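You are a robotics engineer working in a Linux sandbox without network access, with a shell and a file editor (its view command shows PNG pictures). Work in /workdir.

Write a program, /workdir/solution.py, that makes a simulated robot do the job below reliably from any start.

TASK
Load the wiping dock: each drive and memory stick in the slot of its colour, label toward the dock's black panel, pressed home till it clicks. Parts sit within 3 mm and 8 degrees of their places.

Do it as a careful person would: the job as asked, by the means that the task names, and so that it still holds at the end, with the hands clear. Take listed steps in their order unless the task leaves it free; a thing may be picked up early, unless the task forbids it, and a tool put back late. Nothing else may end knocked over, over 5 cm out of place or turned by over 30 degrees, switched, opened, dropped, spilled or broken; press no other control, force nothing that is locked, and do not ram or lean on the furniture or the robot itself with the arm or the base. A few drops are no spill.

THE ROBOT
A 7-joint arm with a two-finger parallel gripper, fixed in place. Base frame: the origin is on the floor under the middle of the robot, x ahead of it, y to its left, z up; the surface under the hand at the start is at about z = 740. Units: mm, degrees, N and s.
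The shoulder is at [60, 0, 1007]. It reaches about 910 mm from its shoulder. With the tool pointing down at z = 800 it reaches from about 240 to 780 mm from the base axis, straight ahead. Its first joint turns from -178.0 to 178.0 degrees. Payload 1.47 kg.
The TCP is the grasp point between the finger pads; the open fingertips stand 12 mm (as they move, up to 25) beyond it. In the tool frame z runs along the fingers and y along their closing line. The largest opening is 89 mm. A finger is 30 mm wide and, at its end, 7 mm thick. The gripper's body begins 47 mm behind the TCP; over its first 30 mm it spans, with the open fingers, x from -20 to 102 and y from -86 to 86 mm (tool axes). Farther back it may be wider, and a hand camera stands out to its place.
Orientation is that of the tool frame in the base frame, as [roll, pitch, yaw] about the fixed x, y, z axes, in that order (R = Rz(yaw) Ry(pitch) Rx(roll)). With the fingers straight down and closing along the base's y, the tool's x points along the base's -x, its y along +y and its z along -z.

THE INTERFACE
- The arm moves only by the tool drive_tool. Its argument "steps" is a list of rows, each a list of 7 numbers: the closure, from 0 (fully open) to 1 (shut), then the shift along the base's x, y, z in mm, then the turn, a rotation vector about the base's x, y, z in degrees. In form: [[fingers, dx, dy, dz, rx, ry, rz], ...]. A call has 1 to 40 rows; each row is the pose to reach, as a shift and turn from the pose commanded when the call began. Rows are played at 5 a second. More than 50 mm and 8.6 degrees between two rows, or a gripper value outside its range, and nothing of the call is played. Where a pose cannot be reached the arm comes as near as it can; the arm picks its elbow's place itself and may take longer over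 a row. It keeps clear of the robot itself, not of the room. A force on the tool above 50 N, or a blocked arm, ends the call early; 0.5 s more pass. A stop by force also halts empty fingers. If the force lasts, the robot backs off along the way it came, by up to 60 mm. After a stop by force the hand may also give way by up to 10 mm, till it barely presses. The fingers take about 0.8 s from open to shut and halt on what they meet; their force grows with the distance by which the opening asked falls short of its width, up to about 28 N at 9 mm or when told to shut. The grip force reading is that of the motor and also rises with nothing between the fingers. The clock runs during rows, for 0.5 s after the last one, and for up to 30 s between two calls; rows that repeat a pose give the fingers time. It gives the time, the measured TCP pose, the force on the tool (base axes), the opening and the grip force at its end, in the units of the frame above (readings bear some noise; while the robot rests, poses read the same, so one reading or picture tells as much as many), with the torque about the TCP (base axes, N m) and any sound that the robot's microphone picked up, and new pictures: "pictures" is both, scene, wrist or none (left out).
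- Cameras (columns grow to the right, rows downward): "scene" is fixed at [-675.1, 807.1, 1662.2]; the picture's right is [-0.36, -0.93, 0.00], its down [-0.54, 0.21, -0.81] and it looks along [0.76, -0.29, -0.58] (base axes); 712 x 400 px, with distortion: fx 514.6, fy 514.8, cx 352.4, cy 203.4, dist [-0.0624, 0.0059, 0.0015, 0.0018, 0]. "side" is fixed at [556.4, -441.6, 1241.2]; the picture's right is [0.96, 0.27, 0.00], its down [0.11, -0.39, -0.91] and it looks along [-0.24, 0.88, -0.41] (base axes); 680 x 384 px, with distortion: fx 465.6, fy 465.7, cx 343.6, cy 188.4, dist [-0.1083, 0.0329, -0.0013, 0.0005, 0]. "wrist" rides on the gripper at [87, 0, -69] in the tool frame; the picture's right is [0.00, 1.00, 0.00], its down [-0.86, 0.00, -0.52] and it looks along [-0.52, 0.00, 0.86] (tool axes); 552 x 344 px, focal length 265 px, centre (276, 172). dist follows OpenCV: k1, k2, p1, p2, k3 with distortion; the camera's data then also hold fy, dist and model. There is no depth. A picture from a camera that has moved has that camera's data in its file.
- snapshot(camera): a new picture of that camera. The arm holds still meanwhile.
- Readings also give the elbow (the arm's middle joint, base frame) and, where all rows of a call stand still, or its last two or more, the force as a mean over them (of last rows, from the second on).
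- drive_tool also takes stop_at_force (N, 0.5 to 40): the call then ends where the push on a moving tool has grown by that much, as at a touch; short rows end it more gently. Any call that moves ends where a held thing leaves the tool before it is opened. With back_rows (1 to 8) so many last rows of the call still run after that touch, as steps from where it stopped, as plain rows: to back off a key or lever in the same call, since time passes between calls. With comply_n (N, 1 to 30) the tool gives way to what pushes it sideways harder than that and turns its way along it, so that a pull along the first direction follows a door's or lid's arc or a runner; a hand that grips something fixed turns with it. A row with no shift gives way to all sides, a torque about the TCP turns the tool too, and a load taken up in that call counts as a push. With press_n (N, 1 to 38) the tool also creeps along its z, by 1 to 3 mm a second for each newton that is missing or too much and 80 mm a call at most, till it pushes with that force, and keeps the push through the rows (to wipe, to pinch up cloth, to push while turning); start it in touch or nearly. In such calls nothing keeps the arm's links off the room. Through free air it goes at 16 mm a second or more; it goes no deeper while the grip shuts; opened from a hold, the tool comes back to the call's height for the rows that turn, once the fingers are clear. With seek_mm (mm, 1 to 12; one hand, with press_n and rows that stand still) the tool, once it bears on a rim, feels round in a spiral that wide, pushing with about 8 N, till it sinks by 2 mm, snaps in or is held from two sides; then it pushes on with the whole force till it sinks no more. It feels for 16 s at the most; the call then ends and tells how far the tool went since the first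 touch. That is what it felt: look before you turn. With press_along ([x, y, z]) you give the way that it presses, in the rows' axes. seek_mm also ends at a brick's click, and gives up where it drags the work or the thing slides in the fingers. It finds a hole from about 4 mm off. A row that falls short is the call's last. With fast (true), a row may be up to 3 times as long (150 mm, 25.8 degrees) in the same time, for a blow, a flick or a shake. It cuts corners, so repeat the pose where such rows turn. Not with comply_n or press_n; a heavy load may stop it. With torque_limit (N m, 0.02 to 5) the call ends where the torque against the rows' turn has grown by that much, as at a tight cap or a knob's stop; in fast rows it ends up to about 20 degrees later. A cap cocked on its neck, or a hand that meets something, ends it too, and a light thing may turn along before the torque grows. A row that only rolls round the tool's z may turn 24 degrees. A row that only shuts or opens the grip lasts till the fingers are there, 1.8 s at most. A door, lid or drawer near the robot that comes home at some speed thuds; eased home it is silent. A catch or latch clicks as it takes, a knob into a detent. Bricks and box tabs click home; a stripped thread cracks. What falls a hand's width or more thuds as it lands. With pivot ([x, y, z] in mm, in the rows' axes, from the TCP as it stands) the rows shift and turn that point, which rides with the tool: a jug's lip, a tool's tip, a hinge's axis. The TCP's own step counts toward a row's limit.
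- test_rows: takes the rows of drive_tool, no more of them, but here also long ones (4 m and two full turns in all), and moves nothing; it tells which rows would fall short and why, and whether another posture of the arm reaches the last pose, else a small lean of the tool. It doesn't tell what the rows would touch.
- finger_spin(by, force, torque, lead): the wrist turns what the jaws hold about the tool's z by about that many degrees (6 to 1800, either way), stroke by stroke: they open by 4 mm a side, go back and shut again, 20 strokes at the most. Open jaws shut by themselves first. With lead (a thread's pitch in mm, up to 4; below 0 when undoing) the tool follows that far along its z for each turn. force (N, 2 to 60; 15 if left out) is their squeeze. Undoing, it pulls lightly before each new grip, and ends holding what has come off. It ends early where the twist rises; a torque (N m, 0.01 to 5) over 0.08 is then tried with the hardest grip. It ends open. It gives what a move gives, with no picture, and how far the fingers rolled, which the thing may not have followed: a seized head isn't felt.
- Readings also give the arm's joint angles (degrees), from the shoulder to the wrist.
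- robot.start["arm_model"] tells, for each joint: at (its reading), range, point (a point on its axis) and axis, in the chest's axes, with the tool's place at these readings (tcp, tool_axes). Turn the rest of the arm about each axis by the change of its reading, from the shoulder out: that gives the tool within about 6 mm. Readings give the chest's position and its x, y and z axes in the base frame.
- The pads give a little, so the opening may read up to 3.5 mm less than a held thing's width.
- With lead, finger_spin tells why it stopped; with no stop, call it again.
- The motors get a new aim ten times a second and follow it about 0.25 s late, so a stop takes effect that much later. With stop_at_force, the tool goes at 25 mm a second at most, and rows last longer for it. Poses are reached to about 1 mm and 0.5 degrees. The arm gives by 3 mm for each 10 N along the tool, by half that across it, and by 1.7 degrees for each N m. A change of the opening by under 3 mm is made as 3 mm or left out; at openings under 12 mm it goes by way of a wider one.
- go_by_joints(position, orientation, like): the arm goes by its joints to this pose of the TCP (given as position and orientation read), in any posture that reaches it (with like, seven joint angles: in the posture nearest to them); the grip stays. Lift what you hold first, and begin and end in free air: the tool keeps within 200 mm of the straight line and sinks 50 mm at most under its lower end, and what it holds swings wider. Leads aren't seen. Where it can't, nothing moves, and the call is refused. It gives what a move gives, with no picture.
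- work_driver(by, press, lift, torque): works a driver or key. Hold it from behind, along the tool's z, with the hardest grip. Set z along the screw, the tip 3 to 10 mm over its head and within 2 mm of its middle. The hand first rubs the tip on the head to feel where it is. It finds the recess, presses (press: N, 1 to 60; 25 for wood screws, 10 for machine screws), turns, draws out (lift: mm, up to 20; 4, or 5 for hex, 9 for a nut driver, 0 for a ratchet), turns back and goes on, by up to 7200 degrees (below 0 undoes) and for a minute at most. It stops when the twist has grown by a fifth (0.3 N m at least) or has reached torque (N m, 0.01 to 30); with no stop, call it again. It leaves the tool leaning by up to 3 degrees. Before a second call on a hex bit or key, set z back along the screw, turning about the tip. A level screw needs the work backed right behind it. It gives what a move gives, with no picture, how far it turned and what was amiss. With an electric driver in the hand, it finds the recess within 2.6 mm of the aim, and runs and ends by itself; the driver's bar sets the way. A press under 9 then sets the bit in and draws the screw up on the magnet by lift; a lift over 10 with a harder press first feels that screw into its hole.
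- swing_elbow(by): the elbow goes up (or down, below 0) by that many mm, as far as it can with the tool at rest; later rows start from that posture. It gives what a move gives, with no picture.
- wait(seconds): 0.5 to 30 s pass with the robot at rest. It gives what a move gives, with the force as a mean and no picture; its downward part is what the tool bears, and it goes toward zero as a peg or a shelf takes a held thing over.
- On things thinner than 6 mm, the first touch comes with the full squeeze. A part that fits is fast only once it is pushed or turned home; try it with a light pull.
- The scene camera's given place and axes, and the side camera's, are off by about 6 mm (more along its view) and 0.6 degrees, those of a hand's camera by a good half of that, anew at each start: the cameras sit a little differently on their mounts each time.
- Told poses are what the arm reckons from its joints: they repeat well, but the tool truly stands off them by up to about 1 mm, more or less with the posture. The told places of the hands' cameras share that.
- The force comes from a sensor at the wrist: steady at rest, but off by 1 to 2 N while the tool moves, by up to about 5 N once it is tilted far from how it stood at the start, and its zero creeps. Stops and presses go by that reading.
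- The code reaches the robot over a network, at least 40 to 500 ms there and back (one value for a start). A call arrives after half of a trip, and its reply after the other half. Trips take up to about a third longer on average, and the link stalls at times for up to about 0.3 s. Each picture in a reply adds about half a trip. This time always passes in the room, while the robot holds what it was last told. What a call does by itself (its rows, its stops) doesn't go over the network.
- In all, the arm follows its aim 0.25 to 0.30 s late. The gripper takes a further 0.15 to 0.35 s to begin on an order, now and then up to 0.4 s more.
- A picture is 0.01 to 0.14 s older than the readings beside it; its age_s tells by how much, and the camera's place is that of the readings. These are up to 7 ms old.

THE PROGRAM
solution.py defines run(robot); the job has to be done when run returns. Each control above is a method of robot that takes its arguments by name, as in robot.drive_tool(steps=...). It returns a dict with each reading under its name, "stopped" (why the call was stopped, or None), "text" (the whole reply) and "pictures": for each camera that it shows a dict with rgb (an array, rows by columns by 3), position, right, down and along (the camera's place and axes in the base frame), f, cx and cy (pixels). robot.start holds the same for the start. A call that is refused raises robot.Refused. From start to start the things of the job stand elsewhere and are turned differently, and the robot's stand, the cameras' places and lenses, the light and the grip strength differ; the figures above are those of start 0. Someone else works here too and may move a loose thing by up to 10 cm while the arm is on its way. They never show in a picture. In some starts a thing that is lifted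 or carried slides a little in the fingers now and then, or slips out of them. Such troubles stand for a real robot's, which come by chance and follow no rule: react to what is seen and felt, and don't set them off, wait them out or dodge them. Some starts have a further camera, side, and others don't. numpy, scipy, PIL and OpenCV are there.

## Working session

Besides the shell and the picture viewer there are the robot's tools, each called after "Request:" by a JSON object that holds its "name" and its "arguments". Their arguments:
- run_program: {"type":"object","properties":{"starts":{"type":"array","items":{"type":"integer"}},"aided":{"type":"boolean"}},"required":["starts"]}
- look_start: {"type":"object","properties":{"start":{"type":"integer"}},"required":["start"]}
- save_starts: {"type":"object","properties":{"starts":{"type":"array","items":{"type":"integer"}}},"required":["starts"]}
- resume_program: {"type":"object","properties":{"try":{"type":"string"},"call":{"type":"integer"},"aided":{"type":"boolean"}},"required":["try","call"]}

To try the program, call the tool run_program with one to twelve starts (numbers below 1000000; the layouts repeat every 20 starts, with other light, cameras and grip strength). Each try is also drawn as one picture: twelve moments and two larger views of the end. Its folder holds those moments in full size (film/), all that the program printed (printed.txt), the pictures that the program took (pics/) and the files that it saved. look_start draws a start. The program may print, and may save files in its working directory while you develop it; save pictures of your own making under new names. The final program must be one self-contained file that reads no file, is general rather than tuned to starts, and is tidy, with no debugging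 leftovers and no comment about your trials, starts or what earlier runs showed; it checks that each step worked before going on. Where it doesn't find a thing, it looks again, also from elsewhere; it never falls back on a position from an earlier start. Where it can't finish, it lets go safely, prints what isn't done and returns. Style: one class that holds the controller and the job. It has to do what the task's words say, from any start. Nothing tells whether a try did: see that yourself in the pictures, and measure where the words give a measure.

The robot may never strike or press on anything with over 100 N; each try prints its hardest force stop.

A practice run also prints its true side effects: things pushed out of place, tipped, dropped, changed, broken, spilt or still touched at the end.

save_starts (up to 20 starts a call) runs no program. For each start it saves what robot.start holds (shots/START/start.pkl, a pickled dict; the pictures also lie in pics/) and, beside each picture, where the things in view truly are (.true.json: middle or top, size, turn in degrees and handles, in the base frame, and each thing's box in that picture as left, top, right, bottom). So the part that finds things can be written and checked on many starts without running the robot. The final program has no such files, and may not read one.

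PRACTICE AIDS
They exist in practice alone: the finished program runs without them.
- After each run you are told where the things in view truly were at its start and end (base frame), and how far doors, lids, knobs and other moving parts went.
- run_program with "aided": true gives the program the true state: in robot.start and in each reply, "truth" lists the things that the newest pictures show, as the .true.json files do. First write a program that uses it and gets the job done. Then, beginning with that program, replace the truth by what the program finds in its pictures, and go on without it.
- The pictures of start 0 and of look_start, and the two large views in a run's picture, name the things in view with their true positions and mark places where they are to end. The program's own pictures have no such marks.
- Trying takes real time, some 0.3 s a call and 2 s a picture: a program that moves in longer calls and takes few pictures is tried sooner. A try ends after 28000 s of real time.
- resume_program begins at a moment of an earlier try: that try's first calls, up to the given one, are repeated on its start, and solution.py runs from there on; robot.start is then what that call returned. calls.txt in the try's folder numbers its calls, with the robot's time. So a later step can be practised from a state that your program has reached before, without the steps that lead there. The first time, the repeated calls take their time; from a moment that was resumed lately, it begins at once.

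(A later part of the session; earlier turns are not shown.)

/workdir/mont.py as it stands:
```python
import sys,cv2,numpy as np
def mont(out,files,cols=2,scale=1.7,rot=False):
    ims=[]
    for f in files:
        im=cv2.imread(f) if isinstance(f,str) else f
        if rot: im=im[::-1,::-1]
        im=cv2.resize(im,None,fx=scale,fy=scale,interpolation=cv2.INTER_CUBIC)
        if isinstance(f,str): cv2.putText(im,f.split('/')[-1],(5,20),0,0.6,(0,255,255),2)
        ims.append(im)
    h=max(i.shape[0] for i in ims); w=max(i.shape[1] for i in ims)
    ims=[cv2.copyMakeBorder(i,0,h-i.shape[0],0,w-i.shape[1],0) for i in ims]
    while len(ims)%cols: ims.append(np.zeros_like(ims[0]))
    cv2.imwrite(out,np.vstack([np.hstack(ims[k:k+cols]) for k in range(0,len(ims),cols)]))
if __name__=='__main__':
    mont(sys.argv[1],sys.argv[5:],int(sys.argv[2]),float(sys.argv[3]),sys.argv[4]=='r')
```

View /workdir/pics/a.png

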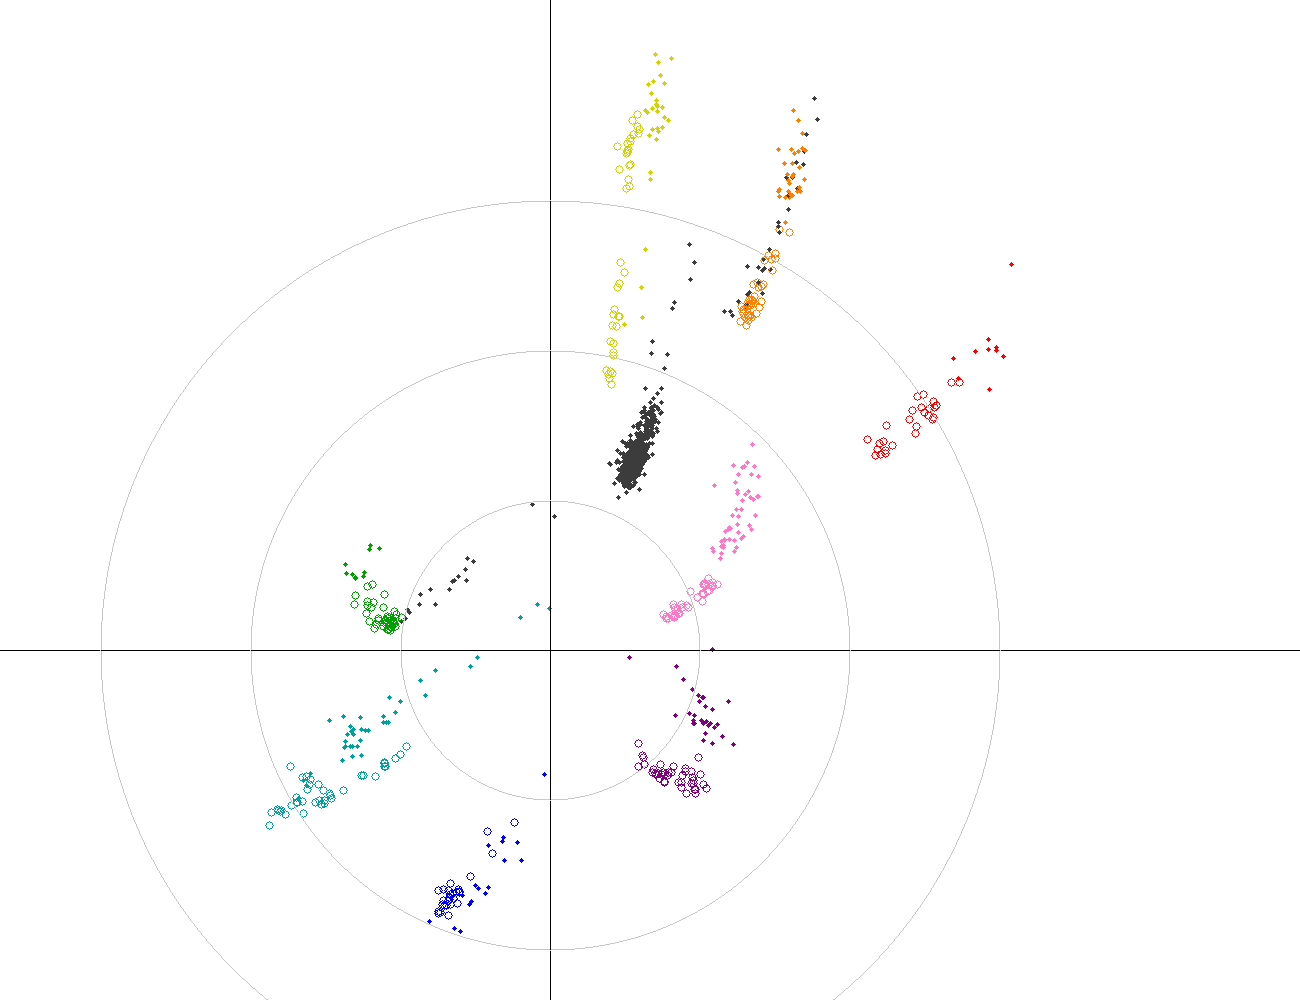

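```bash
cd /workdir; mkdir -p src; cat > src/vision.py <<'E'
"""Load the wiping dock: every drive and memory stick into the slot of its colour.

Lengths are in mm, angles in degrees, forces in N.  A part's own frame has its
origin in the middle of its top, x along its width, z up and its label toward -y.
The dock's frame has its origin in the middle of its top and its black panel
toward -y, so a part that sits right has the dock's yaw.
"""
from types import SimpleNamespace as Record

import cv2
import numpy as np
from scipy.optimize import least_squares
from scipy.spatial.transform import Rotation

UP = np.array([0.0, 0.0, 1.0])
TABLE = 740.0
DOCK_SIZE = np.array([320.0, 140.0, 62.0])

# band: height of the coloured piece; stand: its top over the table while in the holder;
# depth: how far it goes into the dock; rim: the coloured frame round its slot.
STICK = Record(name="memory stick", width=19.0, thick=9.0, height=56.0, band=44.0, edge=2.0,
               stand=74.0, depth=12.0, rim=(27.0, 25.5))
LAPTOP = Record(name="laptop drive", width=70.0, thick=9.8, height=100.0, band=24.0, edge=0.0,
                stand=110.0, depth=40.0, rim=(85.4, 30.9))
DESKTOP = Record(name="desktop drive", width=102.0, thick=26.3, height=147.0, band=28.0, edge=0.0,
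                 stand=157.0, depth=50.0, rim=(117.1, 47.3))

# Kind of part and place of its slot on the dock.
SLOTS = {
    "purple": (STICK, (127, 30)), "yellow": (STICK, (79, 30)),
    "teal": (STICK, (127, -30)), "pink": (STICK, (79, -30)),
    "orange": (LAPTOP, (7, -30)), "green": (LAPTOP, (7, 30)),
    "blue": (DESKTOP, (-96, -30)), "red": (DESKTOP, (-96, 30)),
}

# Each colour as a line through the chroma plane, from its lit to its shaded look.
CHROMA = {
    "purple": [(0.16, -0.20), (0.25, -0.22), (0.26, -0.10)],
    "yellow": [(0.08, 0.48), (0.13, 0.75), (0.19, 1.05)],
    "teal": [(-0.25, -0.15), (-0.33, -0.15), (-0.47, -0.28)],
    "pink": [(0.19, 0.05), (0.28, 0.13), (0.34, 0.32)],
    "orange": [(0.34, 0.56), (0.39, 0.70), (0.44, 0.95)],
    "green": [(-0.26, 0.04), (-0.32, 0.07), (-0.33, 0.17)],
    "blue": [(-0.07, -0.30), (-0.15, -0.40), (-0.20, -0.48)],
    "red": [(0.54, 0.33), (0.66, 0.43), (0.82, 0.55)],
}

SIDES = np.array([[1.0, 0, 0], [-1, 0, 0], [0, 1, 0], [0, -1, 0]])


# ---------------------------------------------------------------- geometry

def wrap(angle):
    return (angle + 180.0) % 360.0 - 180.0


def turn(axis, angle):
    return Rotation.from_euler(axis, angle, degrees=True).as_matrix()


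def level(angle):
    """The level unit vector at this angle from the base's x."""
    return np.array([np.cos(np.radians(angle)), np.sin(np.radians(angle)), 0.0])


def placed(points, pose):
    """Points of an upright thing at pose (x, y, z, yaw), in the base frame."""
    return np.asarray(points, float) @ turn("z", pose[3]).T + pose[:3]


def box_corners(half_x, half_y, low, high):
    return np.array([[x, y, z] for x in (-half_x, half_x) for y in (-half_y, half_y)
                     for z in (low, high)], float)


# ---------------------------------------------------------------- pictures

def make_view(picture, mount=np.zeros(6), white=None):
    """A picture with its camera; mount corrects the told camera by a shift and a turn."""
    told = Rotation.from_matrix(np.array([picture[k] for k in ("right", "down", "along")]).T)
    view = Record(rgb=np.asarray(picture["rgb"], np.float32), told_axes=told.as_matrix(),
                  told_place=np.array(picture["position"], float), f=picture["f"],
                  centre=np.array([picture["cx"], picture["cy"]]) - 0.5, likeness={})
    view.axes, view.place = mounted(view, mount)
    view.clear = np.ones(view.rgb.shape[:2], np.float32)
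    view.clear[[0, 1, -2, -1]] = view.clear[:, [0, 1, -2, -1]] = 0
    smooth = cv2.GaussianBlur(view.rgb, (0, 0), 0.7)
    if white is None:
        light = smooth.min(axis=2)
        white = np.median(smooth[light >= np.percentile(light, 95)], axis=0)
    logs = np.log((smooth + 4) / (white + 4)).astype(np.float32)
    view.chroma = logs @ np.array([[0.7071, 0.4082], [-0.7071, 0.4082], [0, -0.8165]], np.float32)
    view.light = (smooth / white).max(axis=2).astype(np.float32)
    return view


def mounted(view, mount):
    return (view.told_axes @ Rotation.from_rotvec(mount[3:], degrees=True).as_matrix(),
            view.told_place + view.told_axes @ mount[:3])


def project(view, points, camera=None):
    axes, place = camera or (view.axes, view.place)
    local = (points - place) @ axes
    return local[..., :2] / np.maximum(local[..., 2:], 1.0) * view.f + view.centre


def on_plane(view, pixels, height):
    """Where the rays through these pixels meet a level plane."""
    flat = (np.asarray(pixels, float) - view.centre) / view.f
    rays = np.concatenate([flat, np.ones_like(flat[..., :1])], axis=-1) @ view.axes.T
    return view.place + rays * (height - view.place[2]) / np.minimum(rays[..., 2:], -1e-3)


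def sample(image, pixels):
    """The image at any array of pixel places; zero outside it."""
    flat = np.clip(pixels.reshape(-1, 2), -9, 9999).astype(np.float32)
    count = len(flat)
    grid = np.zeros((count // 1024 + 1, 1024, 2), np.float32)
    grid.reshape(-1, 2)[:count] = flat
    values = cv2.remap(image, grid, None, cv2.INTER_LINEAR)
    return values.reshape(-1, *image.shape[2:])[:count].reshape(pixels.shape[:-1] + image.shape[2:])


def likeness(view, colour):
    """For each pixel, from 0 to 1, how much it looks like this colour."""
    if colour not in view.likeness:
        line = np.array(CHROMA[colour], np.float32)
        distance = np.full(view.light.shape, np.inf, np.float32)
        for start, step in zip(line, np.diff(line, axis=0)):
            offset = view.chroma - start
            along = np.clip(offset @ step / (step @ step), 0, 1)
            distance = np.minimum(distance, np.linalg.norm(offset - along[..., None] * step, axis=2))
        view.likeness[colour] = (np.clip((0.115 - distance) / 0.06, 0, 1)
                                 * np.clip((view.light - 0.12) / 0.06, 0, 1))
    return view.likeness[colour]


def find_edges(view, colour, pixels, normals, reach):
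    """Along each outward normal, the point where the colour ends, and whether it is there."""
    steps = np.arange(-reach - 2.5, reach + 2.51, 0.25)
    lines = pixels[:, None] + normals[:, None] * steps[:, None]
    rgb, like = sample(view.rgb, lines), sample(likeness(view, colour), lines)
    middle = steps[10:-10]
    drop = np.maximum(like[:, :-20], like[:, 4:-16]) - np.minimum(like[:, 20:], like[:, 16:-4])
    slope = np.linalg.norm(rgb[:, 4:] - rgb[:, :-4], axis=2)
    merit = slope[:, 8:-8] * np.clip(drop, 0, 1)
    best = merit.argmax(axis=1)
    rows = np.arange(len(pixels))[:, None]
    window = best[:, None] + 8 + np.arange(-6, 7)
    weight = np.clip(slope[rows, window] - 0.4 * slope[rows, window[:, 6:7]], 0, None)
    offset = (weight * steps[2:-2][window]).sum(axis=1) / (weight.sum(axis=1) + 1e-9)
    seen = sample(view.clear, lines).min(axis=1) > 0.99
    found = seen & (merit.max(axis=1) > 3) & (drop[rows[:, 0], best] > 0.35) & (abs(offset) <= middle[-1])
    return pixels + normals * offset[:, None], found, seen


def image_normals(view, points, tangents, outward):
    pixels = project(view, points)
    normals = (project(view, points + tangents) - pixels)[:, ::-1] * [1, -1]
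    normals /= np.linalg.norm(normals, axis=1, keepdims=True) + 1e-9
    side = np.sign(((project(view, points + outward) - pixels) * normals).sum(axis=1))
    return pixels, normals * side[:, None]


# ---------------------------------------------------------------- the dock

def rim_outline(colour):
    """Points round a slot's coloured rim, with their outward directions."""
    kind, slot = SLOTS[colour]
    size = np.array([*kind.rim, 0.0])
    points, outward = [], []
    for side in SIDES:
        along = np.cross(UP, side)
        length = abs(along @ size)
        for share in np.linspace(-0.38, 0.38, int(length / 4)):
            points.append(np.array([*slot, 0.0]) + side * size / 2 + along * share * length)
            outward.append(side)
    return np.array(points), np.array(outward)


RIMS = {colour: rim_outline(colour) for colour in SLOTS}


def rim_edges(view, pose, reach):
    """The rim points that are found in a view: in the dock's frame, as pixels, with normals."""
    found_points, found_pixels, found_normals = [], [], []
    axes = turn("z", pose[3])
    for colour, (points, outward) in RIMS.items():
        outward = outward @ axes.T
        pixels, normals = image_normals(view, placed(points, pose), np.cross(UP, outward), outward)
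        edges, found, _ = find_edges(view, colour, pixels, normals, reach)
        beyond = edges + 2.5 * normals
        found &= (np.linalg.norm(sample(view.chroma, beyond), axis=1) < 0.15) & (sample(view.light, beyond) > 0.45)
        found_points.append(points[found])
        found_pixels.append(edges[found])
        found_normals.append(normals[found])
    return np.vstack(found_points), np.vstack(found_pixels), np.vstack(found_normals)


def fit_dock(views, pose, mount, calibrate=False, reaches=(5, 3, 2)):
    """Refine the dock's pose on its rims; to calibrate, also its height and the camera's mount."""
    start = np.concatenate([pose, [0.0], mount])
    free = np.ones(11, bool) if calibrate else np.array([1, 1, 0, 1, 1] + [0] * 6, bool)
    state, misses = start.copy(), np.zeros(0)

    def residuals(values):
        state[free] = values
        parts = [((project(view, placed(points, state), mounted(view, state[5:])) - pixels) * normals).sum(axis=1)
                 + state[4] for view, (points, pixels, normals) in zip(views, edges)]
        return np.concatenate(parts + [state[4:5], 0.05 * state[5:8], state[8:], 0.2 * (state[2:3] - start[2:3])])

    for reach in reaches:
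        for view in views:
            view.axes, view.place = mounted(view, state[5:])
        edges = [rim_edges(view, state[:4], reach) for view in views]
        if sum(len(e[0]) for e in edges) < 20:
            return Record(pose=np.array(pose), mount=mount, support=0)
        result = least_squares(residuals, state[free], loss="cauchy", f_scale=reach / 6)
        misses = residuals(result.x)[:-8]
    return Record(pose=state[:4].copy(), mount=state[5:].copy(), support=int((abs(misses) < 0.7).sum()))


def search_dock(view, height):
    """The likeliest pose of the dock in a view and its score, by its pattern of colours."""
    cell, cells = 4.0, 260
    middle = on_plane(view, view.centre, height)
    chroma = view.chroma * np.clip((view.light - 0.2) / 0.2, 0, 1)[..., None]
    chroma = chroma / np.maximum(np.linalg.norm(chroma, axis=2, keepdims=True), 0.3)
    size = (DOCK_SIZE[1::-1] / cell).astype(int)
    pattern = np.zeros((*size, 2), np.float32)
    spots = (np.stack(np.meshgrid(*map(np.arange, size[::-1])), axis=-1) + 0.5) * cell - DOCK_SIZE[:2] / 2
    for colour, (kind, slot) in SLOTS.items():
        offset = abs(spots - slot)
        rim = (offset < np.array(kind.rim) / 2).all(axis=2) & ~(offset < np.array(kind.rim) / 2 - [6, 8]).all(axis=2)
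        pattern[rim] = CHROMA[colour][1] / np.linalg.norm(CHROMA[colour][1])
    pattern -= pattern.mean(axis=(0, 1))
    steps = (np.arange(cells) - (cells - 1) / 2) * cell
    grid = np.stack([*np.meshgrid(steps, steps), np.zeros((cells, cells))], axis=-1)
    best_score, best_pose = -1.0, None
    for yaw in np.arange(-180, 180, 3.0):
        frame = np.array([*middle, yaw])
        plan = sample(chroma, project(view, placed(grid, frame)))
        scores = cv2.matchTemplate(plan, pattern, cv2.TM_CCORR) / (pattern ** 2).sum()
        _, score, _, corner = cv2.minMaxLoc(scores)
        if score > best_score:
            centre = steps[list(corner)] + (size[::-1] - 1) * cell / 2
            best_score, best_pose = score, np.array([*placed([*centre, 0], frame), yaw])
    return best_pose, best_score


def dock_white(views, pose):
    """The colour of the dock's white top, as this camera shows it."""
    points = placed([[x, y, 0] for x in range(-150, 151, 10) for y in (-62, 0, 62)], pose)
    colours = []
    for view in views:
        pixels = project(view, points)
        colours.append(sample(view.rgb, pixels)[sample(view.clear, pixels) > 0.99])
    return np.median(np.vstack(colours), axis=0)


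# ---------------------------------------------------------------- the parts

def silhouette(view, kind, axes, origin):
    """Points on the outline of a part's coloured piece (own frame), with their image normals."""
    corners = box_corners(kind.width / 2 - kind.edge, kind.thick / 2 - kind.edge, kind.edge - kind.band, -kind.edge)
    pixels = project(view, corners @ axes.T + origin)
    hull = cv2.convexHull(pixels.astype(np.float32), returnPoints=False)[:, 0]
    points, normals = [np.zeros((0, 3))], [np.zeros((0, 2))]
    for first, second in zip(hull, np.roll(hull, -1)):
        step = pixels[second] - pixels[first]
        length = np.linalg.norm(step)
        if length > 3:
            normal = step[::-1] * [1, -1] / length
            normal *= np.sign(normal @ (pixels[first] - pixels.mean(axis=0)))
            shares = np.linspace(0.12, 0.88, int(np.clip(length / 2, 3, 30)))
            points.append(corners[first] + shares[:, None] * (corners[second] - corners[first]))
            normals.append(np.tile(normal, (len(shares), 1)))
    return np.vstack(points), np.vstack(normals)


def fit_part(views, colour, frame, state, spread, reaches=(4, 3, 2)):
    """Refine state, for which frame(state) gives a part's axes and origin, on its outline.

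    spread says how far each value is expected to lie from where it starts.
    Returns the state and the share of the outline in view that agrees with it.
    """
    kind = SLOTS[colour][0]
    start = state = np.array(state, float)

    def outline(view, points, normals, state):
        axes, origin = frame(state)
        points = points @ axes.T + origin
        rounding = kind.edge * view.f / np.maximum((points - view.place) @ view.axes[:, 2], 1.0)
        return project(view, points) + normals * rounding[:, None]

    def residuals(state):
        parts = [((outline(view, points, normals, state) - pixels) * normals).sum(axis=1)
                 for view, points, normals, pixels in edges]
        return np.concatenate(parts + [0.5 * (state - start) / spread])

    for reach in reaches:
        edges, in_view = [], 0
        for view in views:
            points, normals = silhouette(view, kind, *frame(state))
            pixels, found, seen = find_edges(view, colour, outline(view, points, normals, state), normals, reach)
            edges.append((view, points[found], normals[found], pixels[found]))
            in_view += seen.sum()
        if sum(len(e[1]) for e in edges) < 8:
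            return start, 0.0
        state = least_squares(residuals, state, loss="cauchy", f_scale=max(0.6, reach / 4)).x
    return state, (abs(residuals(state)[:-len(state)]) < 1.2).sum() / in_view


def standing_scores(views, colour, places, yaw):
    """How well a part that stands with its top at each of these places fills its colour."""
    kind = SLOTS[colour][0]
    half = np.array([kind.width, kind.thick, 0]) / 2
    axes = turn("z", yaw)
    top = np.array([[x, y, 0] for x in np.linspace(-0.8, 0.8, 7) for y in (-0.55, 0.55)]) * half
    total, weight = np.zeros(len(places)), np.zeros(len(places))
    for view in views:
        like = likeness(view, colour)
        inside = project(view, places[:, None] + top @ axes.T)
        seen = sample(view.clear, inside).mean(axis=1)
        score = sample(like, inside).sum(axis=1) / len(top) / np.maximum(seen, 0.5)
        for side in SIDES:
            along = np.cross(UP, side) * half
            edge = (side * half + np.array([-0.7, 0, 0.7])[:, None] * along) @ axes.T
            facing = ((view.place - places - edge[1]) @ (axes @ side) > 0)[:, None, None]
            outside = places[:, None] + edge + 3.5 * (axes @ side) - facing * kind.band * UP
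            score -= 0.3 * sample(like, project(view, outside)).mean(axis=1)
        total += score * seen ** 2
        weight += seen ** 2
    return total / (weight + 0.15)


def find_standing(views, colour, table, near=None, radius=np.inf):
    """The pose of a part that stands in its holder (yaw up to a half turn), or None."""
    kind = SLOTS[colour][0]
    height = table + kind.stand
    places = [np.zeros((0, 3))]
    for view in views:
        solid = cv2.erode(likeness(view, colour) * view.clear, np.ones((2, 2), np.uint8)) > 0.6
        places.append(on_plane(view, np.argwhere(solid)[:, ::-1] - 0.5, height))
    cell = 1.5 + kind.thick / 12
    places = np.unique(np.round(np.vstack(places) / cell), axis=0) * cell
    places[:, 2] = height
    places = places[np.linalg.norm(places[:, :2], axis=1) < 1000]
    if near is not None:
        places = places[np.linalg.norm(places[:, :2] - near[:2], axis=1) < radius]
    if len(places) == 0:
        return None
    hits = sum(sample(likeness(view, colour), project(view, places)) for view in views)
    sights = sum(sample(view.clear, project(view, places)) for view in views)
    places = places[hits >= 0.5 * sights]
    if len(places) == 0:
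        return None
    yaws = np.arange(0, 180, 15.0 if kind is STICK else 5.0)
    scores = np.array([standing_scores(views, colour, places, yaw) for yaw in yaws])
    best = None
    for _ in range(4):
        row, column = np.unravel_index(scores.argmax(), scores.shape)
        if scores[row, column] < 0.35:
            break
        found = refine_standing(views, colour, np.array([*places[column], yaws[row]]))
        if best is None or found.quality > best.quality:
            best = found
        scores[:, np.linalg.norm(places - places[column], axis=1) < 15] = 0
    return best


def refine_standing(views, colour, pose, yaw_spread=10.0):
    height = pose[2]
    state, share = fit_part(views, colour, lambda s: (turn("z", s[2]), np.array([s[0], s[1], height])),
                            pose[[0, 1, 3]], np.array([10.0, 10.0, yaw_spread]))
    pose = np.array([state[0], state[1], height, state[2]])
    fill = standing_scores(views, colour, pose[None, :3], pose[3])[0]
    return Record(pose=pose, share=share, fill=fill, quality=share * max(fill, 0.0))
E
cat > vt.py <<'E'
import sys,pickle,time; sys.path.insert(0,'src')
from vision import *
np.set_printoptions(linewidth=200,suppress=True,precision=2)
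TC=['red','blue','green','orange','yellow','purple','pink','teal']
def fingers(v,o):
    R=Rotation.from_euler('xyz',o['orientation'],degrees=True).as_matrix(); h=o['opening']/2
    for s in (-1,1):
        P=np.array([[x,s*y,z] for x in(-17,17) for y,z in((h-2,16),(h+11,16),(h-2,-47),(h+35,-47))])@R.T+o['position']
        cv2.fillConvexPoly(v.clear,cv2.convexHull(project(v,P).round().astype(np.int32)),0)
    return v
def load(i):
    T,O=pickle.load(open(f'runs/004_start{i}/tour.pkl','rb'))
    return T,O
if __name__=='__main__':
  out={}
  for i in (0,1,2,3,4,5,9,13,16,17):
    T,O=load(i); tp=np.array([*T[0]['centre'][:2],802,T[0]['yaw']])
    V=[fingers(make_view(o['pictures']['wrist']),o) for o in O]
    t=time.time(); S=[search_dock(v,802.) for v in V[:3]]; t1=time.time()-t
    k=np.argmax([s[1] for s in S]); pose=S[k][0]
    print(i,'search',[(round(s[1],2),round(np.linalg.norm(s[0][:2]-tp[:2]))) for s in S],pose-tp,round(t1,1))
    w=dock_white([V[k]],pose); V=[fingers(make_view(o['pictures']['wrist'],white=w),o) for o in O]
    f=fit_dock([V[k]],pose,np.zeros(6)); t=time.time(); g=fit_dock(V[:8],f.pose,np.zeros(6),True,(8,5,3,2))
    print('   ',f.pose-tp,f.support,g.pose-tp,g.mount,g.support,round(time.time()-t,1))
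    out[i]=(dock_white(V[3:8],g.pose),g)
  pickle.dump(out,open('cal2.pkl','wb'))
E
python3 vt.py
```

```text
0 search [(0.23, 193), (0.78, 9), (0.79, 7)] [-4.68 -4.55  0.    0.  ] 3.4
    [-3.92 -4.8   0.   -0.39] 152 [-0.88  1.78 -0.85 -0.41] [ 1.72 -5.31  0.42  0.23  0.11  0.07] 1977 0.8
1 search [(0.22, 270), (0.75, 5), (0.72, 6)] [4.61 1.01 0.   0.  ] 2.9
    [3.08 0.87 0.   0.46] 290 [0.1  0.04 1.14 0.39] [-1.62  3.83  2.35  0.11 -0.1   0.07] 2041 0.8
2 search [(0.2, 428), (0.74, 3), (0.77, 6)] [ 2.85 -5.4   0.    0.  ] 2.9
    [ 2.3  -4.45  0.    0.26] 193 [ 0.37 -0.87  0.92  0.51] [-0.9  -1.45 -1.69  0.03 -0.18 -0.32] 2052 0.8
3 search [(0.27, 6), (0.8, 4), (0.78, 6)] [ 0.73 -3.51  0.    0.  ] 3.2
    [-0.93 -3.7   0.   -0.22] 270 [ 0.54 -0.04 -1.09 -0.22] [ 0.27 -3.55  2.47  0.05 -0.19 -0.04] 2147 0.9
4 search [(0.21, 261), (0.76, 3), (0.51, 3)] [-3.07 -0.74  0.   -1.  ] 3.3
    [-5.42  1.09  0.   -0.16] 238 [-0.96  1.01  0.49 -0.34] [0.87 0.4  6.02 0.25 0.12 0.19] 1742 0.8
5 search [(0.31, 285), (0.84, 4), (0.34, 285)] [-2.86 -2.09  0.    0.  ] 3.4
    [-1.76 -2.44  0.    0.35] 309 [ 1.13 -1.    0.25 -0.06] [ 3.14 -1.99 -1.34  0.16 -0.11  0.41] 1806 0.8
9 search [(0.3, 265), (0.78, 2), (0.33, 262)] [-0.54 -1.4   0.   -1.  ] 3.1
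    [-0.97 -0.88  0.   -0.04] 294 [ 0.66 -0.57  0.39 -0.08] [-0.46  0.34 -3.69  0.31  0.13  0.  ] 1796 0.8
13 search [(0.18, 306), (0.73, 2), (0.59, 4)] [ 1.55  0.99  0.   -1.  ] 3.2
    [ 2.47  2.91  0.   -0.28] 292 [ 0.57  1.09  1.37 -0.25] [ 2.56  2.58 -0.5  -0.02 -0.36  0.05] 1891 0.8
16 search [(0.22, 241), (0.73, 4), (0.55, 6)] [ 3.4   1.39  0.   -1.  ] 3.2
    [0.86 1.24 0.   0.6 ] 278 [-0.31  0.62  0.52  0.47] [ 0.8  -0.63  3.03 -0.33 -0.27  0.21] 1913 0.8
17 search [(0.64, 16), (0.64, 6), (0.58, 8)] [ 5.22 -3.63  0.    1.  ] 3.2
    [ 2.64 -0.45  0.   -0.83] 179 [-0.27 -1.91 -1.22 -0.46] [-2.61  0.73 -9.87 -0.23 -0.26 -0.08] 2007 0.8
```

```bash
cd /workdir; cat > vt2.py <<'E'
from vt import *
cal=pickle.load(open('cal2.pkl','rb'))
for i,(w,g) in cal.items():
    T,O=load(i); V=[fingers(make_view(o['pictures']['wrist'],g.mount,w),o) for o in O]
    for nm,sel in (('survey',lambda k:V[:3]),('near',lambda k:V[8:10] if k<2 else V[11:13])):
        s='';t=time.time()
        for k,c in enumerate(TC):
            tt=T[1+k]; r=find_standing(sel(k),c,740.,None if nm=='survey' else np.array(tt['centre']),np.inf if nm=='survey' else 120)
            if r is None: s+=f' {c[:2]} NONE|'; continue
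            e=r.pose[:2]-tt['centre'][:2]; s+=' %s %.1f %.1f %.2f %.2f|'%(c[:2],np.linalg.norm(e),(r.pose[3]-tt['yaw']+90)%180-90,r.share,r.fill)
        print(i,nm[0],s,round(time.time()-t,1))
E
python3 vt2.py
```

```text
0 s  re 1.1 0.0 0.88 0.87| bl 1.3 0.4 0.62 0.79| gr 0.8 1.3 0.74 0.67| or 1003.9 -29.0 0.00 0.94| ye 441.2 31.0 0.00 1.06| pu 398.7 -71.2 0.37 0.36| pi 2.2 -3.3 1.00 0.85| te 2.4 -7.5 0.63 0.60| 1.8
0 n  re 0.6 0.2 0.66 0.83| bl 1.1 0.4 0.63 0.74| gr 1.8 -0.7 0.57 0.71| or 1.2 -0.5 0.52 0.85| ye 1.1 1.2 0.86 0.93| pu 1.7 5.1 0.47 0.56| pi 1.9 -2.3 0.75 0.86| te 1.5 -2.9 0.51 0.51| 0.8
1 s  re 0.9 -0.0 0.60 0.87| bl 1.2 0.3 0.72 0.87| gr 0.8 0.8 0.79 0.76| or 1.1 1.8 0.87 1.08| ye 0.1 -2.3 0.88 0.86| pu 219.5 65.1 1.00 0.32| pi 0.6 1.7 0.82 0.82| te 0.8 4.9 0.63 0.55| 1.5
1 n  re 0.3 -0.2 0.70 0.84| bl 0.7 -0.2 0.71 0.79| gr 0.8 0.3 0.41 0.93| or 0.8 -0.2 0.54 0.93| ye 0.4 3.1 0.97 0.93| pu 0.7 -1.1 0.47 0.72| pi 0.2 1.7 0.91 0.91| te 0.5 0.7 0.57 0.83| 0.9
2 s  re 0.5 0.2 0.68 0.87| bl 0.6 0.6 0.70 0.79| gr 1.0 0.2 0.91 0.81| or 1042.4 34.0 0.00 1.01| ye 967.2 19.0 0.00 1.07| pu 135.4 52.8 0.94 0.45| pi 0.3 -0.8 0.91 0.82| te 1.4 17.0 0.59 0.63| 1.7
2 n  re 0.1 0.5 0.72 0.86| bl 0.1 0.5 0.70 0.79| gr 1.1 -0.2 0.39 0.93| or 0.8 -1.2 0.57 0.93| ye 0.6 -0.2 0.91 0.93| pu 1.0 -2.2 0.47 0.74| pi 0.6 -0.7 0.90 0.91| te 1.2 0.0 0.65 0.83| 0.8
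3 s  re 13.7 -2.9 0.57 0.46| bl 7.2 -0.6 0.38 0.85| gr 1.2 0.1 0.67 0.61| or 991.0 -33.0 0.00 0.99| ye 387.1 -77.2 0.43 0.98| pu 1.0 -4.4 0.54 0.48| pi 1.3 7.9 0.89 0.79| te 149.8 -62.0 0.45 0.27| 1.6
3 n  re 0.4 -0.5 0.68 0.79| bl 0.4 -0.5 0.55 0.78| gr 1.1 -1.0 0.49 0.76| or 1.3 -0.4 0.58 0.88| ye 0.2 2.6 0.87 0.93| pu 0.9 0.8 0.50 0.62| pi 1.2 -1.3 0.76 0.89| te 0.5 7.4 0.53 0.62| 1.0
4 s  re 1.2 0.3 0.70 0.86| bl 1.0 -0.0 0.73 0.79| gr 0.8 0.1 0.72 0.75| or 1069.3 -14.9 0.45 0.47| ye 1.4 3.7 0.89 0.84| pu 420.6 75.0 0.00 0.69| pi 1.9 14.4 0.83 0.81| te 0.9 0.4 0.65 0.53| 1.8
4 n  re 1.4 0.2 0.71 0.80| bl 1.3 0.2 0.67 0.75| gr 0.9 0.3 0.66 0.93| or 0.9 0.1 0.61 0.93| ye 0.9 0.9 0.85 0.93| pu 0.6 0.1 0.45 0.65| pi 1.0 1.0 0.88 0.90| te 0.3 -3.8 0.62 0.67| 0.8
5 s  re 1.3 -0.3 0.92 1.02| bl 1.3 -0.3 0.67 0.89| gr 1.3 -0.3 0.95 0.74| or 1.1 0.2 0.95 0.89| ye 868.2 89.0 0.00 1.17| pu 0.8 -1.8 0.52 0.49| pi 1.2 2.5 1.00 0.84| te 1.0 -6.5 0.74 0.57| 1.8
5 n  re 1.1 -0.3 0.69 0.79| bl 1.2 -0.2 0.65 0.73| gr 0.8 -0.2 0.54 0.93| or 0.8 -0.2 0.61 0.93| ye 0.4 0.4 0.89 0.93| pu 0.7 -7.5 0.43 0.68| pi 0.9 0.2 0.84 0.87| te 0.8 -2.6 0.59 0.67| 0.8
9 s  re 1.0 -0.6 0.71 0.81| bl 0.1 -0.4 0.76 0.89| gr 0.6 -0.3 0.93 0.77| or 1033.4 35.0 0.00 0.98| ye 1.1 -1.5 0.94 0.86| pu 0.9 -0.8 0.57 0.57| pi 1.3 -1.0 0.94 0.84| te 196.5 85.0 0.67 0.76| 1.8
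9 n  re 0.6 -0.2 0.70 0.83| bl 0.3 0.0 0.69 0.79| gr 0.8 -0.1 0.57 0.93| or 1.0 -0.3 0.64 0.93| ye 0.5 -1.5 0.92 0.93| pu 0.7 -0.5 0.50 0.71| pi 0.4 -0.2 0.80 0.92| te 0.5 -0.5 0.74 0.80| 0.8
13 s  re 3.9 -0.4 0.78 0.90| bl 2.3 0.4 0.99 0.87| gr 1.5 -0.0 0.90 0.91| or 1016.1 59.0 0.00 1.02| ye 1.4 -0.0 0.94 0.86| pu 1.9 5.8 0.84 0.47| pi 2.7 -3.3 0.59 0.82| te 186.5 -89.1 0.47 0.47| 1.4
13 n  re 2.4 0.2 0.70 0.80| bl 2.3 0.4 0.68 0.80| gr 2.0 0.1 0.72 0.93| or 2.2 0.1 0.59 0.93| ye 1.3 -1.9 0.93 0.93| pu 2.3 -2.4 0.48 0.67| pi 1.9 3.4 0.86 0.90| te 1.2 -0.5 0.61 0.81| 0.8
16 s  re 0.4 0.7 0.54 0.87| bl 0.7 0.8 0.49 0.87| gr 0.2 -1.3 0.90 1.00| or 987.9 55.0 0.00 1.03| ye 1.1 -3.3 0.95 0.87| pu 0.4 14.7 0.89 0.61| pi 0.6 -3.4 0.65 0.84| te 430.5 83.5 0.45 0.45| 1.7
16 n  re 0.4 0.6 0.79 0.84| bl 0.8 0.6 0.70 0.93| gr 0.3 0.4 0.57 0.93| or 0.3 0.5 0.59 0.91| ye 0.8 4.0 0.90 0.93| pu 0.2 -1.4 0.48 0.68| pi 0.6 1.6 0.87 0.90| te 0.3 -1.0 0.59 0.69| 0.9
17 s  re 1.7 0.8 0.62 0.85| bl 1.1 -0.2 0.61 0.78| gr 0.5 0.8 0.74 0.75| or 1150.7 -4.9 0.53 0.48| ye 473.3 -35.0 0.40 1.02| pu 1.0 29.1 0.63 0.35| pi 338.0 79.0 0.83 0.71| te 1.4 -3.2 0.45 0.38| 2.2
17 n  re 1.0 -0.2 0.69 0.89| bl 0.8 0.1 0.64 0.77| gr 1.3 -0.9 0.37 0.81| or 1.1 0.3 0.60 0.84| ye 0.7 1.1 0.89 0.93| pu 1.2 1.1 0.48 0.58| pi 0.3 3.9 0.86 0.86| te 1.0 2.5 0.55 0.61| 0.8
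```

```bash
cd /workdir; cat > vt3.py <<'E'
from vt import *
from mont import mont
cal=pickle.load(open('cal2.pkl','rb'))
def face(v,pose,kind,side,s=8):
    # rectified view of a face; side: normal in part frame
    n=np.array(side,float); a=np.cross(UP,n); half=np.array([kind.width,kind.thick,0])/2
    W=abs(a@half)+5; H=min(kind.height,100)
    X,Z=np.meshgrid(np.arange(-W,W,1/s),np.arange(5,-H-3,-1/s))
    P=n*half+X[...,None]*a+Z[...,None]*UP
    im=sample(v.rgb,project(v,placed(P,pose)))[...,::-1].clip(0,255).astype(np.uint8).copy()
    for z in range(0,int(H)+1,10): cv2.line(im,(0,(z+5)*s),(12,(z+5)*s),(0,255,255),1)
    for x in (5,2*W-5): cv2.line(im,(int(x*s),0),(int(x*s),20),(0,255,255),1)
    return im
T,O=load(9); w,g=cal[9]; V=[make_view(o['pictures']['wrist'],g.mount,w) for o in O]
ims=[]
def tp(k): t=T[1+k]; return np.array([*t['centre'][:2],t['foot_top_z'][1],t['yaw']])+[.5,-.4,0,0]
ims=[face(V[8],tp(0),DESKTOP,(0,-1,0),5),face(V[8],tp(1),DESKTOP,(0,1,0),5),face(V[11],tp(3),LAPTOP,(0,-1,0),5),face(V[11],tp(2),LAPTOP,(0,1,0),5)]
S=[face(V[11],tp(5),STICK,(0,-1,0)),face(V[15],tp(5),STICK,(0,-1,0)),face(V[12],tp(4),STICK,(0,-1,0)),face(V[12],tp(6),STICK,(0,1,0)),face(V[15],tp(5),STICK,(1,0,0)),face(V[15],tp(7),STICK,(-1,0,0)),face(V[15],tp(4),STICK,(-1,0,0))]
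def row(L):
    h=max(i.shape[0] for i in L); return np.hstack([cv2.copyMakeBorder(i,0,h-i.shape[0],0,4,0) for i in L])
mont('pics/a.png',[row(ims),row(S)],1,.8)
E
python3 vt3.py
```

```text
(no output)
```

View /workdir/pics/a.png

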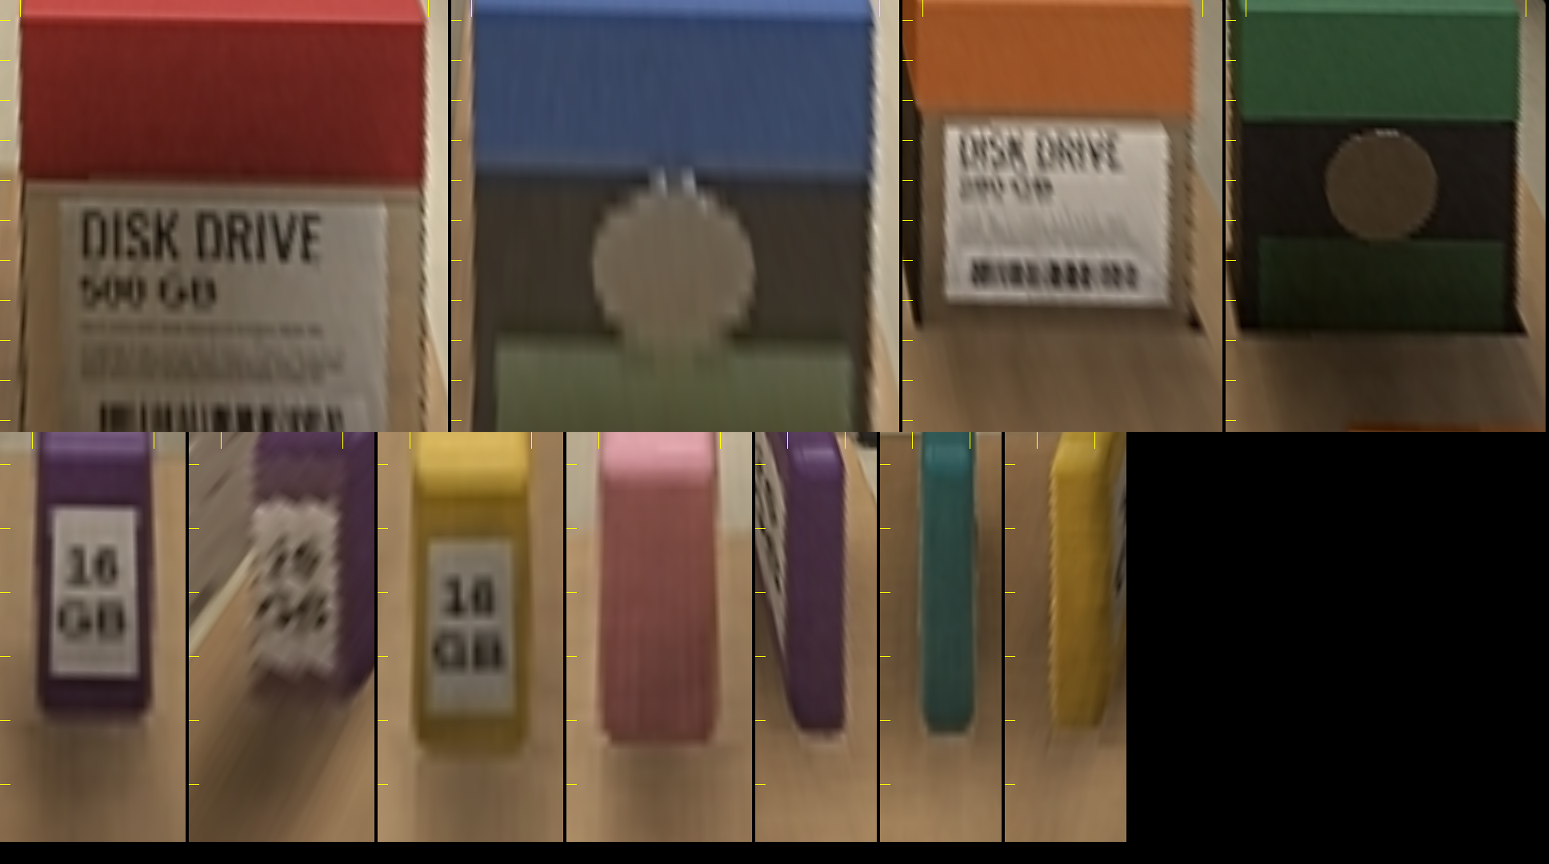

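```bash
cd /workdir; cat > vt4.py <<'E'
from vt import *
cal=pickle.load(open('cal2.pkl','rb'))
DESKTOP.band=39;LAPTOP.band=25;STICK.width=18;STICK.thick=8;STICK.band=43
D={}
for i,(w,g) in cal.items():
    T,O=load(i); V=[fingers(make_view(o['pictures']['wrist'],g.mount,w),o) for o in O]
    for k,c in enumerate(TC):
        tt=T[1+k]; vs=V[8:11] if k<2 else V[11:14] if k<4 else V[11:16]
        D.setdefault(SLOTS[c][0].name,[]).append((c,vs,np.array([*tt['centre'][:2],tt['foot_top_z'][1],tt['yaw']])))
for kind in (DESKTOP,LAPTOP,STICK):
    rows=[]
    for c,vs,pose in D[kind.name]:
        pose=refine_standing(vs,c,pose).pose
        E=[]
        for v in vs:
            A=turn('z',pose[3]); p,n=silhouette(v,kind,A,pose[:3]); P=p@A.T+pose[:3]; dist=(P-v.place)@v.axes[:,2]
            px,f,_=find_edges(v,c,project(v,P)+n*(kind.edge*v.f/dist)[:,None],n,3); E.append((v,p[f],n[f],px[f],dist[f]))
        e=kind.edge
        def res(x):
            out=[]
            for v,p,n,px,dist in E:
                r=x[7] if e else 0
                q=p*[(x[3]/2-r)/(kind.width/2-e),(x[4]/2-r)/(kind.thick/2-e),0]; s=(-p[:,2]-e)/(kind.band-2*e); q[:,2]=-r-s*(x[5]-2*r)
                out.append(((project(v,placed(q,np.array([x[0],x[1],pose[2]+x[6],x[2]])))-px)*n).sum(1)+r*v.f/dist)
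            return np.concatenate(out+[[.01*(x[7]-2),.01*x[6]]])
        x=least_squares(res,[*pose[[0,1,3]],kind.width,kind.thick,kind.band,0,2],loss='cauchy',f_scale=.5).x
        rows.append([*x[3:],np.median(abs(res(x)))])
    rows=np.array(rows); print(kind.name,np.median(rows,0),rows.std(0))
    if kind is STICK:
        for k in range(4): print(TC[4+k],np.median(rows[k::4],0))
E
python3 vt4.py
```

```text
desktop drive [101.85  26.12  41.13   0.1    2.     0.19] [0.19 0.18 0.36 0.84 0.   0.03]
laptop drive [69.75  9.75 28.35  0.19  2.    0.19] [0.33 0.22 0.75 0.85 0.   0.07]
memory stick [18.32  8.03 44.31  0.25  1.67  0.2 ] [0.3  0.44 1.89 1.18 1.79 0.05]
yellow [18.05  7.92 43.45 -0.58  0.83  0.23]
purple [18.36  7.96 44.05  0.32  1.99  0.16]
pink [18.26  7.97 44.62  0.06  1.4   0.18]
teal [18.6   8.57 47.85  2.03  5.12  0.23]
```

```bash
cd /workdir; python3 - <<'E'
s=open('src/vision.py').read()
s=s.replace('width=19.0, thick=9.0, height=56.0, band=44.0, edge=2.0','width=18.1, thick=8.0, height=56.0, band=44.0, edge=1.8')
s=s.replace('width=70.0, thick=9.8, height=100.0, band=24.0','width=69.8, thick=9.7, height=100.0, band=28.0')
s=s.replace('width=102.0, thick=26.3, height=147.0, band=28.0','width=101.8, thick=26.1, height=147.0, band=41.2')
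open('src/vision.py','w').write(s)
E
cat > src/exp1.py <<'E'

import pickle
SHOULDER=np.array([60.,0,1007])
def tool(h,t=0): return turn('z',h)@np.diag([1.,-1,-1])@turn('y',t)
def az(p): return np.degrees(np.arctan2(p[1],p[0]-60))
def heading(R): return np.degrees(np.arctan2(R[0,1],-R[1,1]))
LOG=open('log.txt','w')
def log(*a): print(*a,file=LOG,flush=True)
class J:
    def __init__(s,r):
        s.r=r; s.g=0; s.note(r.start); s.mount=np.zeros(6); s.white=None; s.saved=[]
    def note(s,o):
        s.o=o; s.p=np.array(o['position']); s.R=Rotation.from_euler('xyz',o['orientation'],degrees=True).as_matrix(); return o
    def drive(s,rows,**kw):
        o=s.note(s.r.drive_tool(steps=[[s.g,*map(float,r)] for r in rows],**kw))
        ex=[l for l in o['text'].split('\n') if l.split(':')[0] not in ('t','position','orientation','wrist_force','torque','opening','gripper_force','joint angles','elbow','chest position','chest axes',"joints allow a turn about the tool's z of")]
        log(o['t'],o['position'],o['orientation'],'F',o['wrist_force'],'T',o['torque'],'op',o['opening'],o['gripper_force'],o['stopped'],ex,[k for k in o if k in('sound','sounds')])
        return o
    def move(s,p,R=None,**kw):
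        R=s.R if R is None else R; p=np.array(p,float)
        h0=heading(s.R); q=az(s.p)-s.o['joint angles'][6]; h0=q+wrap(h0-q); h1=az(p)+wrap(heading(R)-az(p))
        L0=turn('z',-h0)@s.R; rv=Rotation.from_matrix(turn('z',-h1)@R@L0.T).as_rotvec(degrees=True)
        n=int(max(1,np.ceil(np.linalg.norm(p-s.p)/40),np.ceil(np.hypot(h1-h0,np.linalg.norm(rv))/8)))
        rows=[[*((p-s.p)*k/n),*Rotation.from_matrix(turn('z',h0+(h1-h0)*k/n)@Rotation.from_rotvec(rv*k/n,degrees=True).as_matrix()@L0@s.R.T).as_rotvec(degrees=True)] for k in range(1,n+1)]
        return s.drive(rows+[rows[-1]]*(0 if 'stop_at_force' in kw else 1),**kw)
    def look(s,tag):
        o=s.r.snapshot(camera='wrist'); s.saved.append((tag,o,s.o))
        return make_view(o['pictures']['wrist'],s.mount,s.white)
    def grip(s,g):
        s.g=g; return s.drive([[0]*6]*2)
def run(robot):
    j=J(robot); T=robot.start['truth']
    j.move([*j.p[:2],1100])
    for g in (0,.2,.4,.5,.6,.7,.8,.9,1):
        j.grip(g); j.look('fingers')
    log(j.saved[-1][1].keys())
    j.grip(0)
    dock=np.array([*T[0]['centre'][:2],802,T[0]['yaw']]); a=az(dock); V=[]
    j.move([*dock[:2],1100],tool(a,25)); V.append(j.look('c'))
    j.white=dock_white(V,dock); V=[]
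    for q in (110,35,-35,-110):
        j.move([*dock[:2],970]-30*level(a),tool(a+q)); V.append(j.look('c'))
    for sd in (-1,1):
        j.move([*dock[:2],1060]-30*level(a)+sd*150*level(a+90),tool(a,25)); V.append(j.look('c'))
    f=fit_dock(V,dock,j.mount,True,(8,5,3,2)); log(f); j.mount=f.mount; dock=f.pose
    for c,k,tilt,sink in (('purple',6,0,2),('green',3,15,8),('blue',2,15,15)):
        kind,slot=SLOTS[c]; t=T[k]; pose=np.array([*t['centre'][:2],740+kind.stand,t['yaw']])
        flip=0 if abs(wrap(pose[3]-az(pose)))<90 else 180
        log('=====',c)
        j.move([*j.p[:2],1040]); j.grip(1-(kind.thick+30)/89)
        j.move([*pose[:2],1040],tool(pose[3]+flip,tilt)); j.move(pose[:3]+60*UP); v=j.look('hover')
        r=refine_standing([v],c,pose,3); log(r,r.pose-pose); pose=r.pose
        j.move(pose[:3]+30*UP,tool(pose[3]+flip,tilt)); j.move(pose[:3]-sink*UP,stop_at_force=8); j.look('around')
        j.grip(1); j.grip(1); j.look('gripped')
        j.move(j.p+30*UP,stop_at_force=20); j.move([*j.p[:2],1040]); j.look('lifted'); robot.snapshot(camera='side')
        top=placed([*slot,kind.height+10],dock); R=tool(dock[3]+flip,tilt)
        j.move([*top[:2],1040],R); j.move(top-sink*UP); v=j.look('over')
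        f=fit_dock([v],dock,j.mount); log(f.pose-dock,f.support)
        top=placed([*slot,kind.height+5],f.pose)
        j.move(top-sink*UP,R); j.move(top-sink*UP,R); j.look('over2')
        z0=802+kind.height-sink; log('bottom at dock top when z=',z0)
        for i in range(60):
            st=2 if abs(j.o['wrist_force'][2]-(0 if i==0 else f0))<2 or i==0 else 1
            if i==0: f0=j.o['wrist_force'][2]
            o=j.drive([[0,0,-st,0,0,0]])
            if abs(o['wrist_force'][2]-f0)>30: break
        j.look('in')
        j.drive([[0,0,8,0,0,0]]);j.drive([[0,0,2,0,0,0]]);j.drive([[0,0,1,0,0,0]])
        j.grip(1-(kind.thick+24)/89); j.grip(j.g); j.move(j.p+60*UP); j.look('after')
    pickle.dump(j.saved,open('saved.pkl','wb'))
E
cat src/vision.py src/exp1.py > solution.py
```

```text
(no output)
```

Request:
{"name": "run_program", "arguments": {"starts": [0], "aided": true}}

```text
start 0: the program ran to its end; ended at 261 s after 251 calls; force stops 0; side effects: none; picture: runs/005_start0/film.png
truly, at the start (base frame, mm): wiping dock middle [336.0, 468.0, 771.0], turned 132.0 degrees; desktop drive middle [99.0, 660.0, 823.0], turned 62.0 degrees; desktop drive middle [161.0, 627.0, 823.0], turned -118.0 degrees; laptop drive middle [546.0, 250.0, 800.0], turned -151.0 degrees; laptop drive middle [575.0, 198.0, 800.0], turned 29.0 degrees; memory stick middle [504.0, 141.0, 786.0], turned -151.0 degrees; memory stick middle [460.0, 219.0, 786.0], turned 29.0 degrees; memory stick middle [526.0, 101.0, 786.0], turned 29.0 degrees; memory stick middle [482.0, 180.0, 786.0], turned -151.0 degrees; drive holder middle [130.0, 643.0, 755.0], turned -28.0 degrees; dock leaflet middle [332.0, 768.0, 873.0], turned -43.0 degrees
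truly, at the end (base frame, mm): wiping dock middle [336.0, 468.0, 771.0], turned 132.0 degrees; desktop drive middle [99.0, 660.0, 823.0], turned 62.0 degrees; desktop drive middle [422.0, 417.0, 836.0], turned 132.0 degrees; laptop drive middle [301.0, 464.0, 834.0], turned 132.0 degrees; laptop drive middle [575.0, 198.0, 800.0], turned 29.0 degrees; memory stick middle [504.0, 141.0, 786.0], turned -151.0 degrees; memory stick middle [229.0, 544.0, 818.0], turned 132.0 degrees; memory stick middle [526.0, 101.0, 786.0], turned 29.0 degrees; memory stick middle [482.0, 180.0, 786.0], turned -151.0 degrees; mailer leaflet middle [650.0, 452.0, 873.0], turned 135.0 degrees; stick holder middle [544.0, 192.0, 755.0], turned -61.0 degrees; dock leaflet middle [332.0, 768.0, 873.0], turned -43.0 degrees; mailer tuck flap middle [603.0, 716.0, 741.0], turned to -0.0 degrees (shut 90.0, open 0.0); drive holder middle [130.0, 643.0, 755.0], turned -28.0 degrees
truly, parts that move: mailer tuck flap turns from 90 (shut) to 0 (open) degrees: -0 at the start, -0 to -0 on the way, -0 at the end
```

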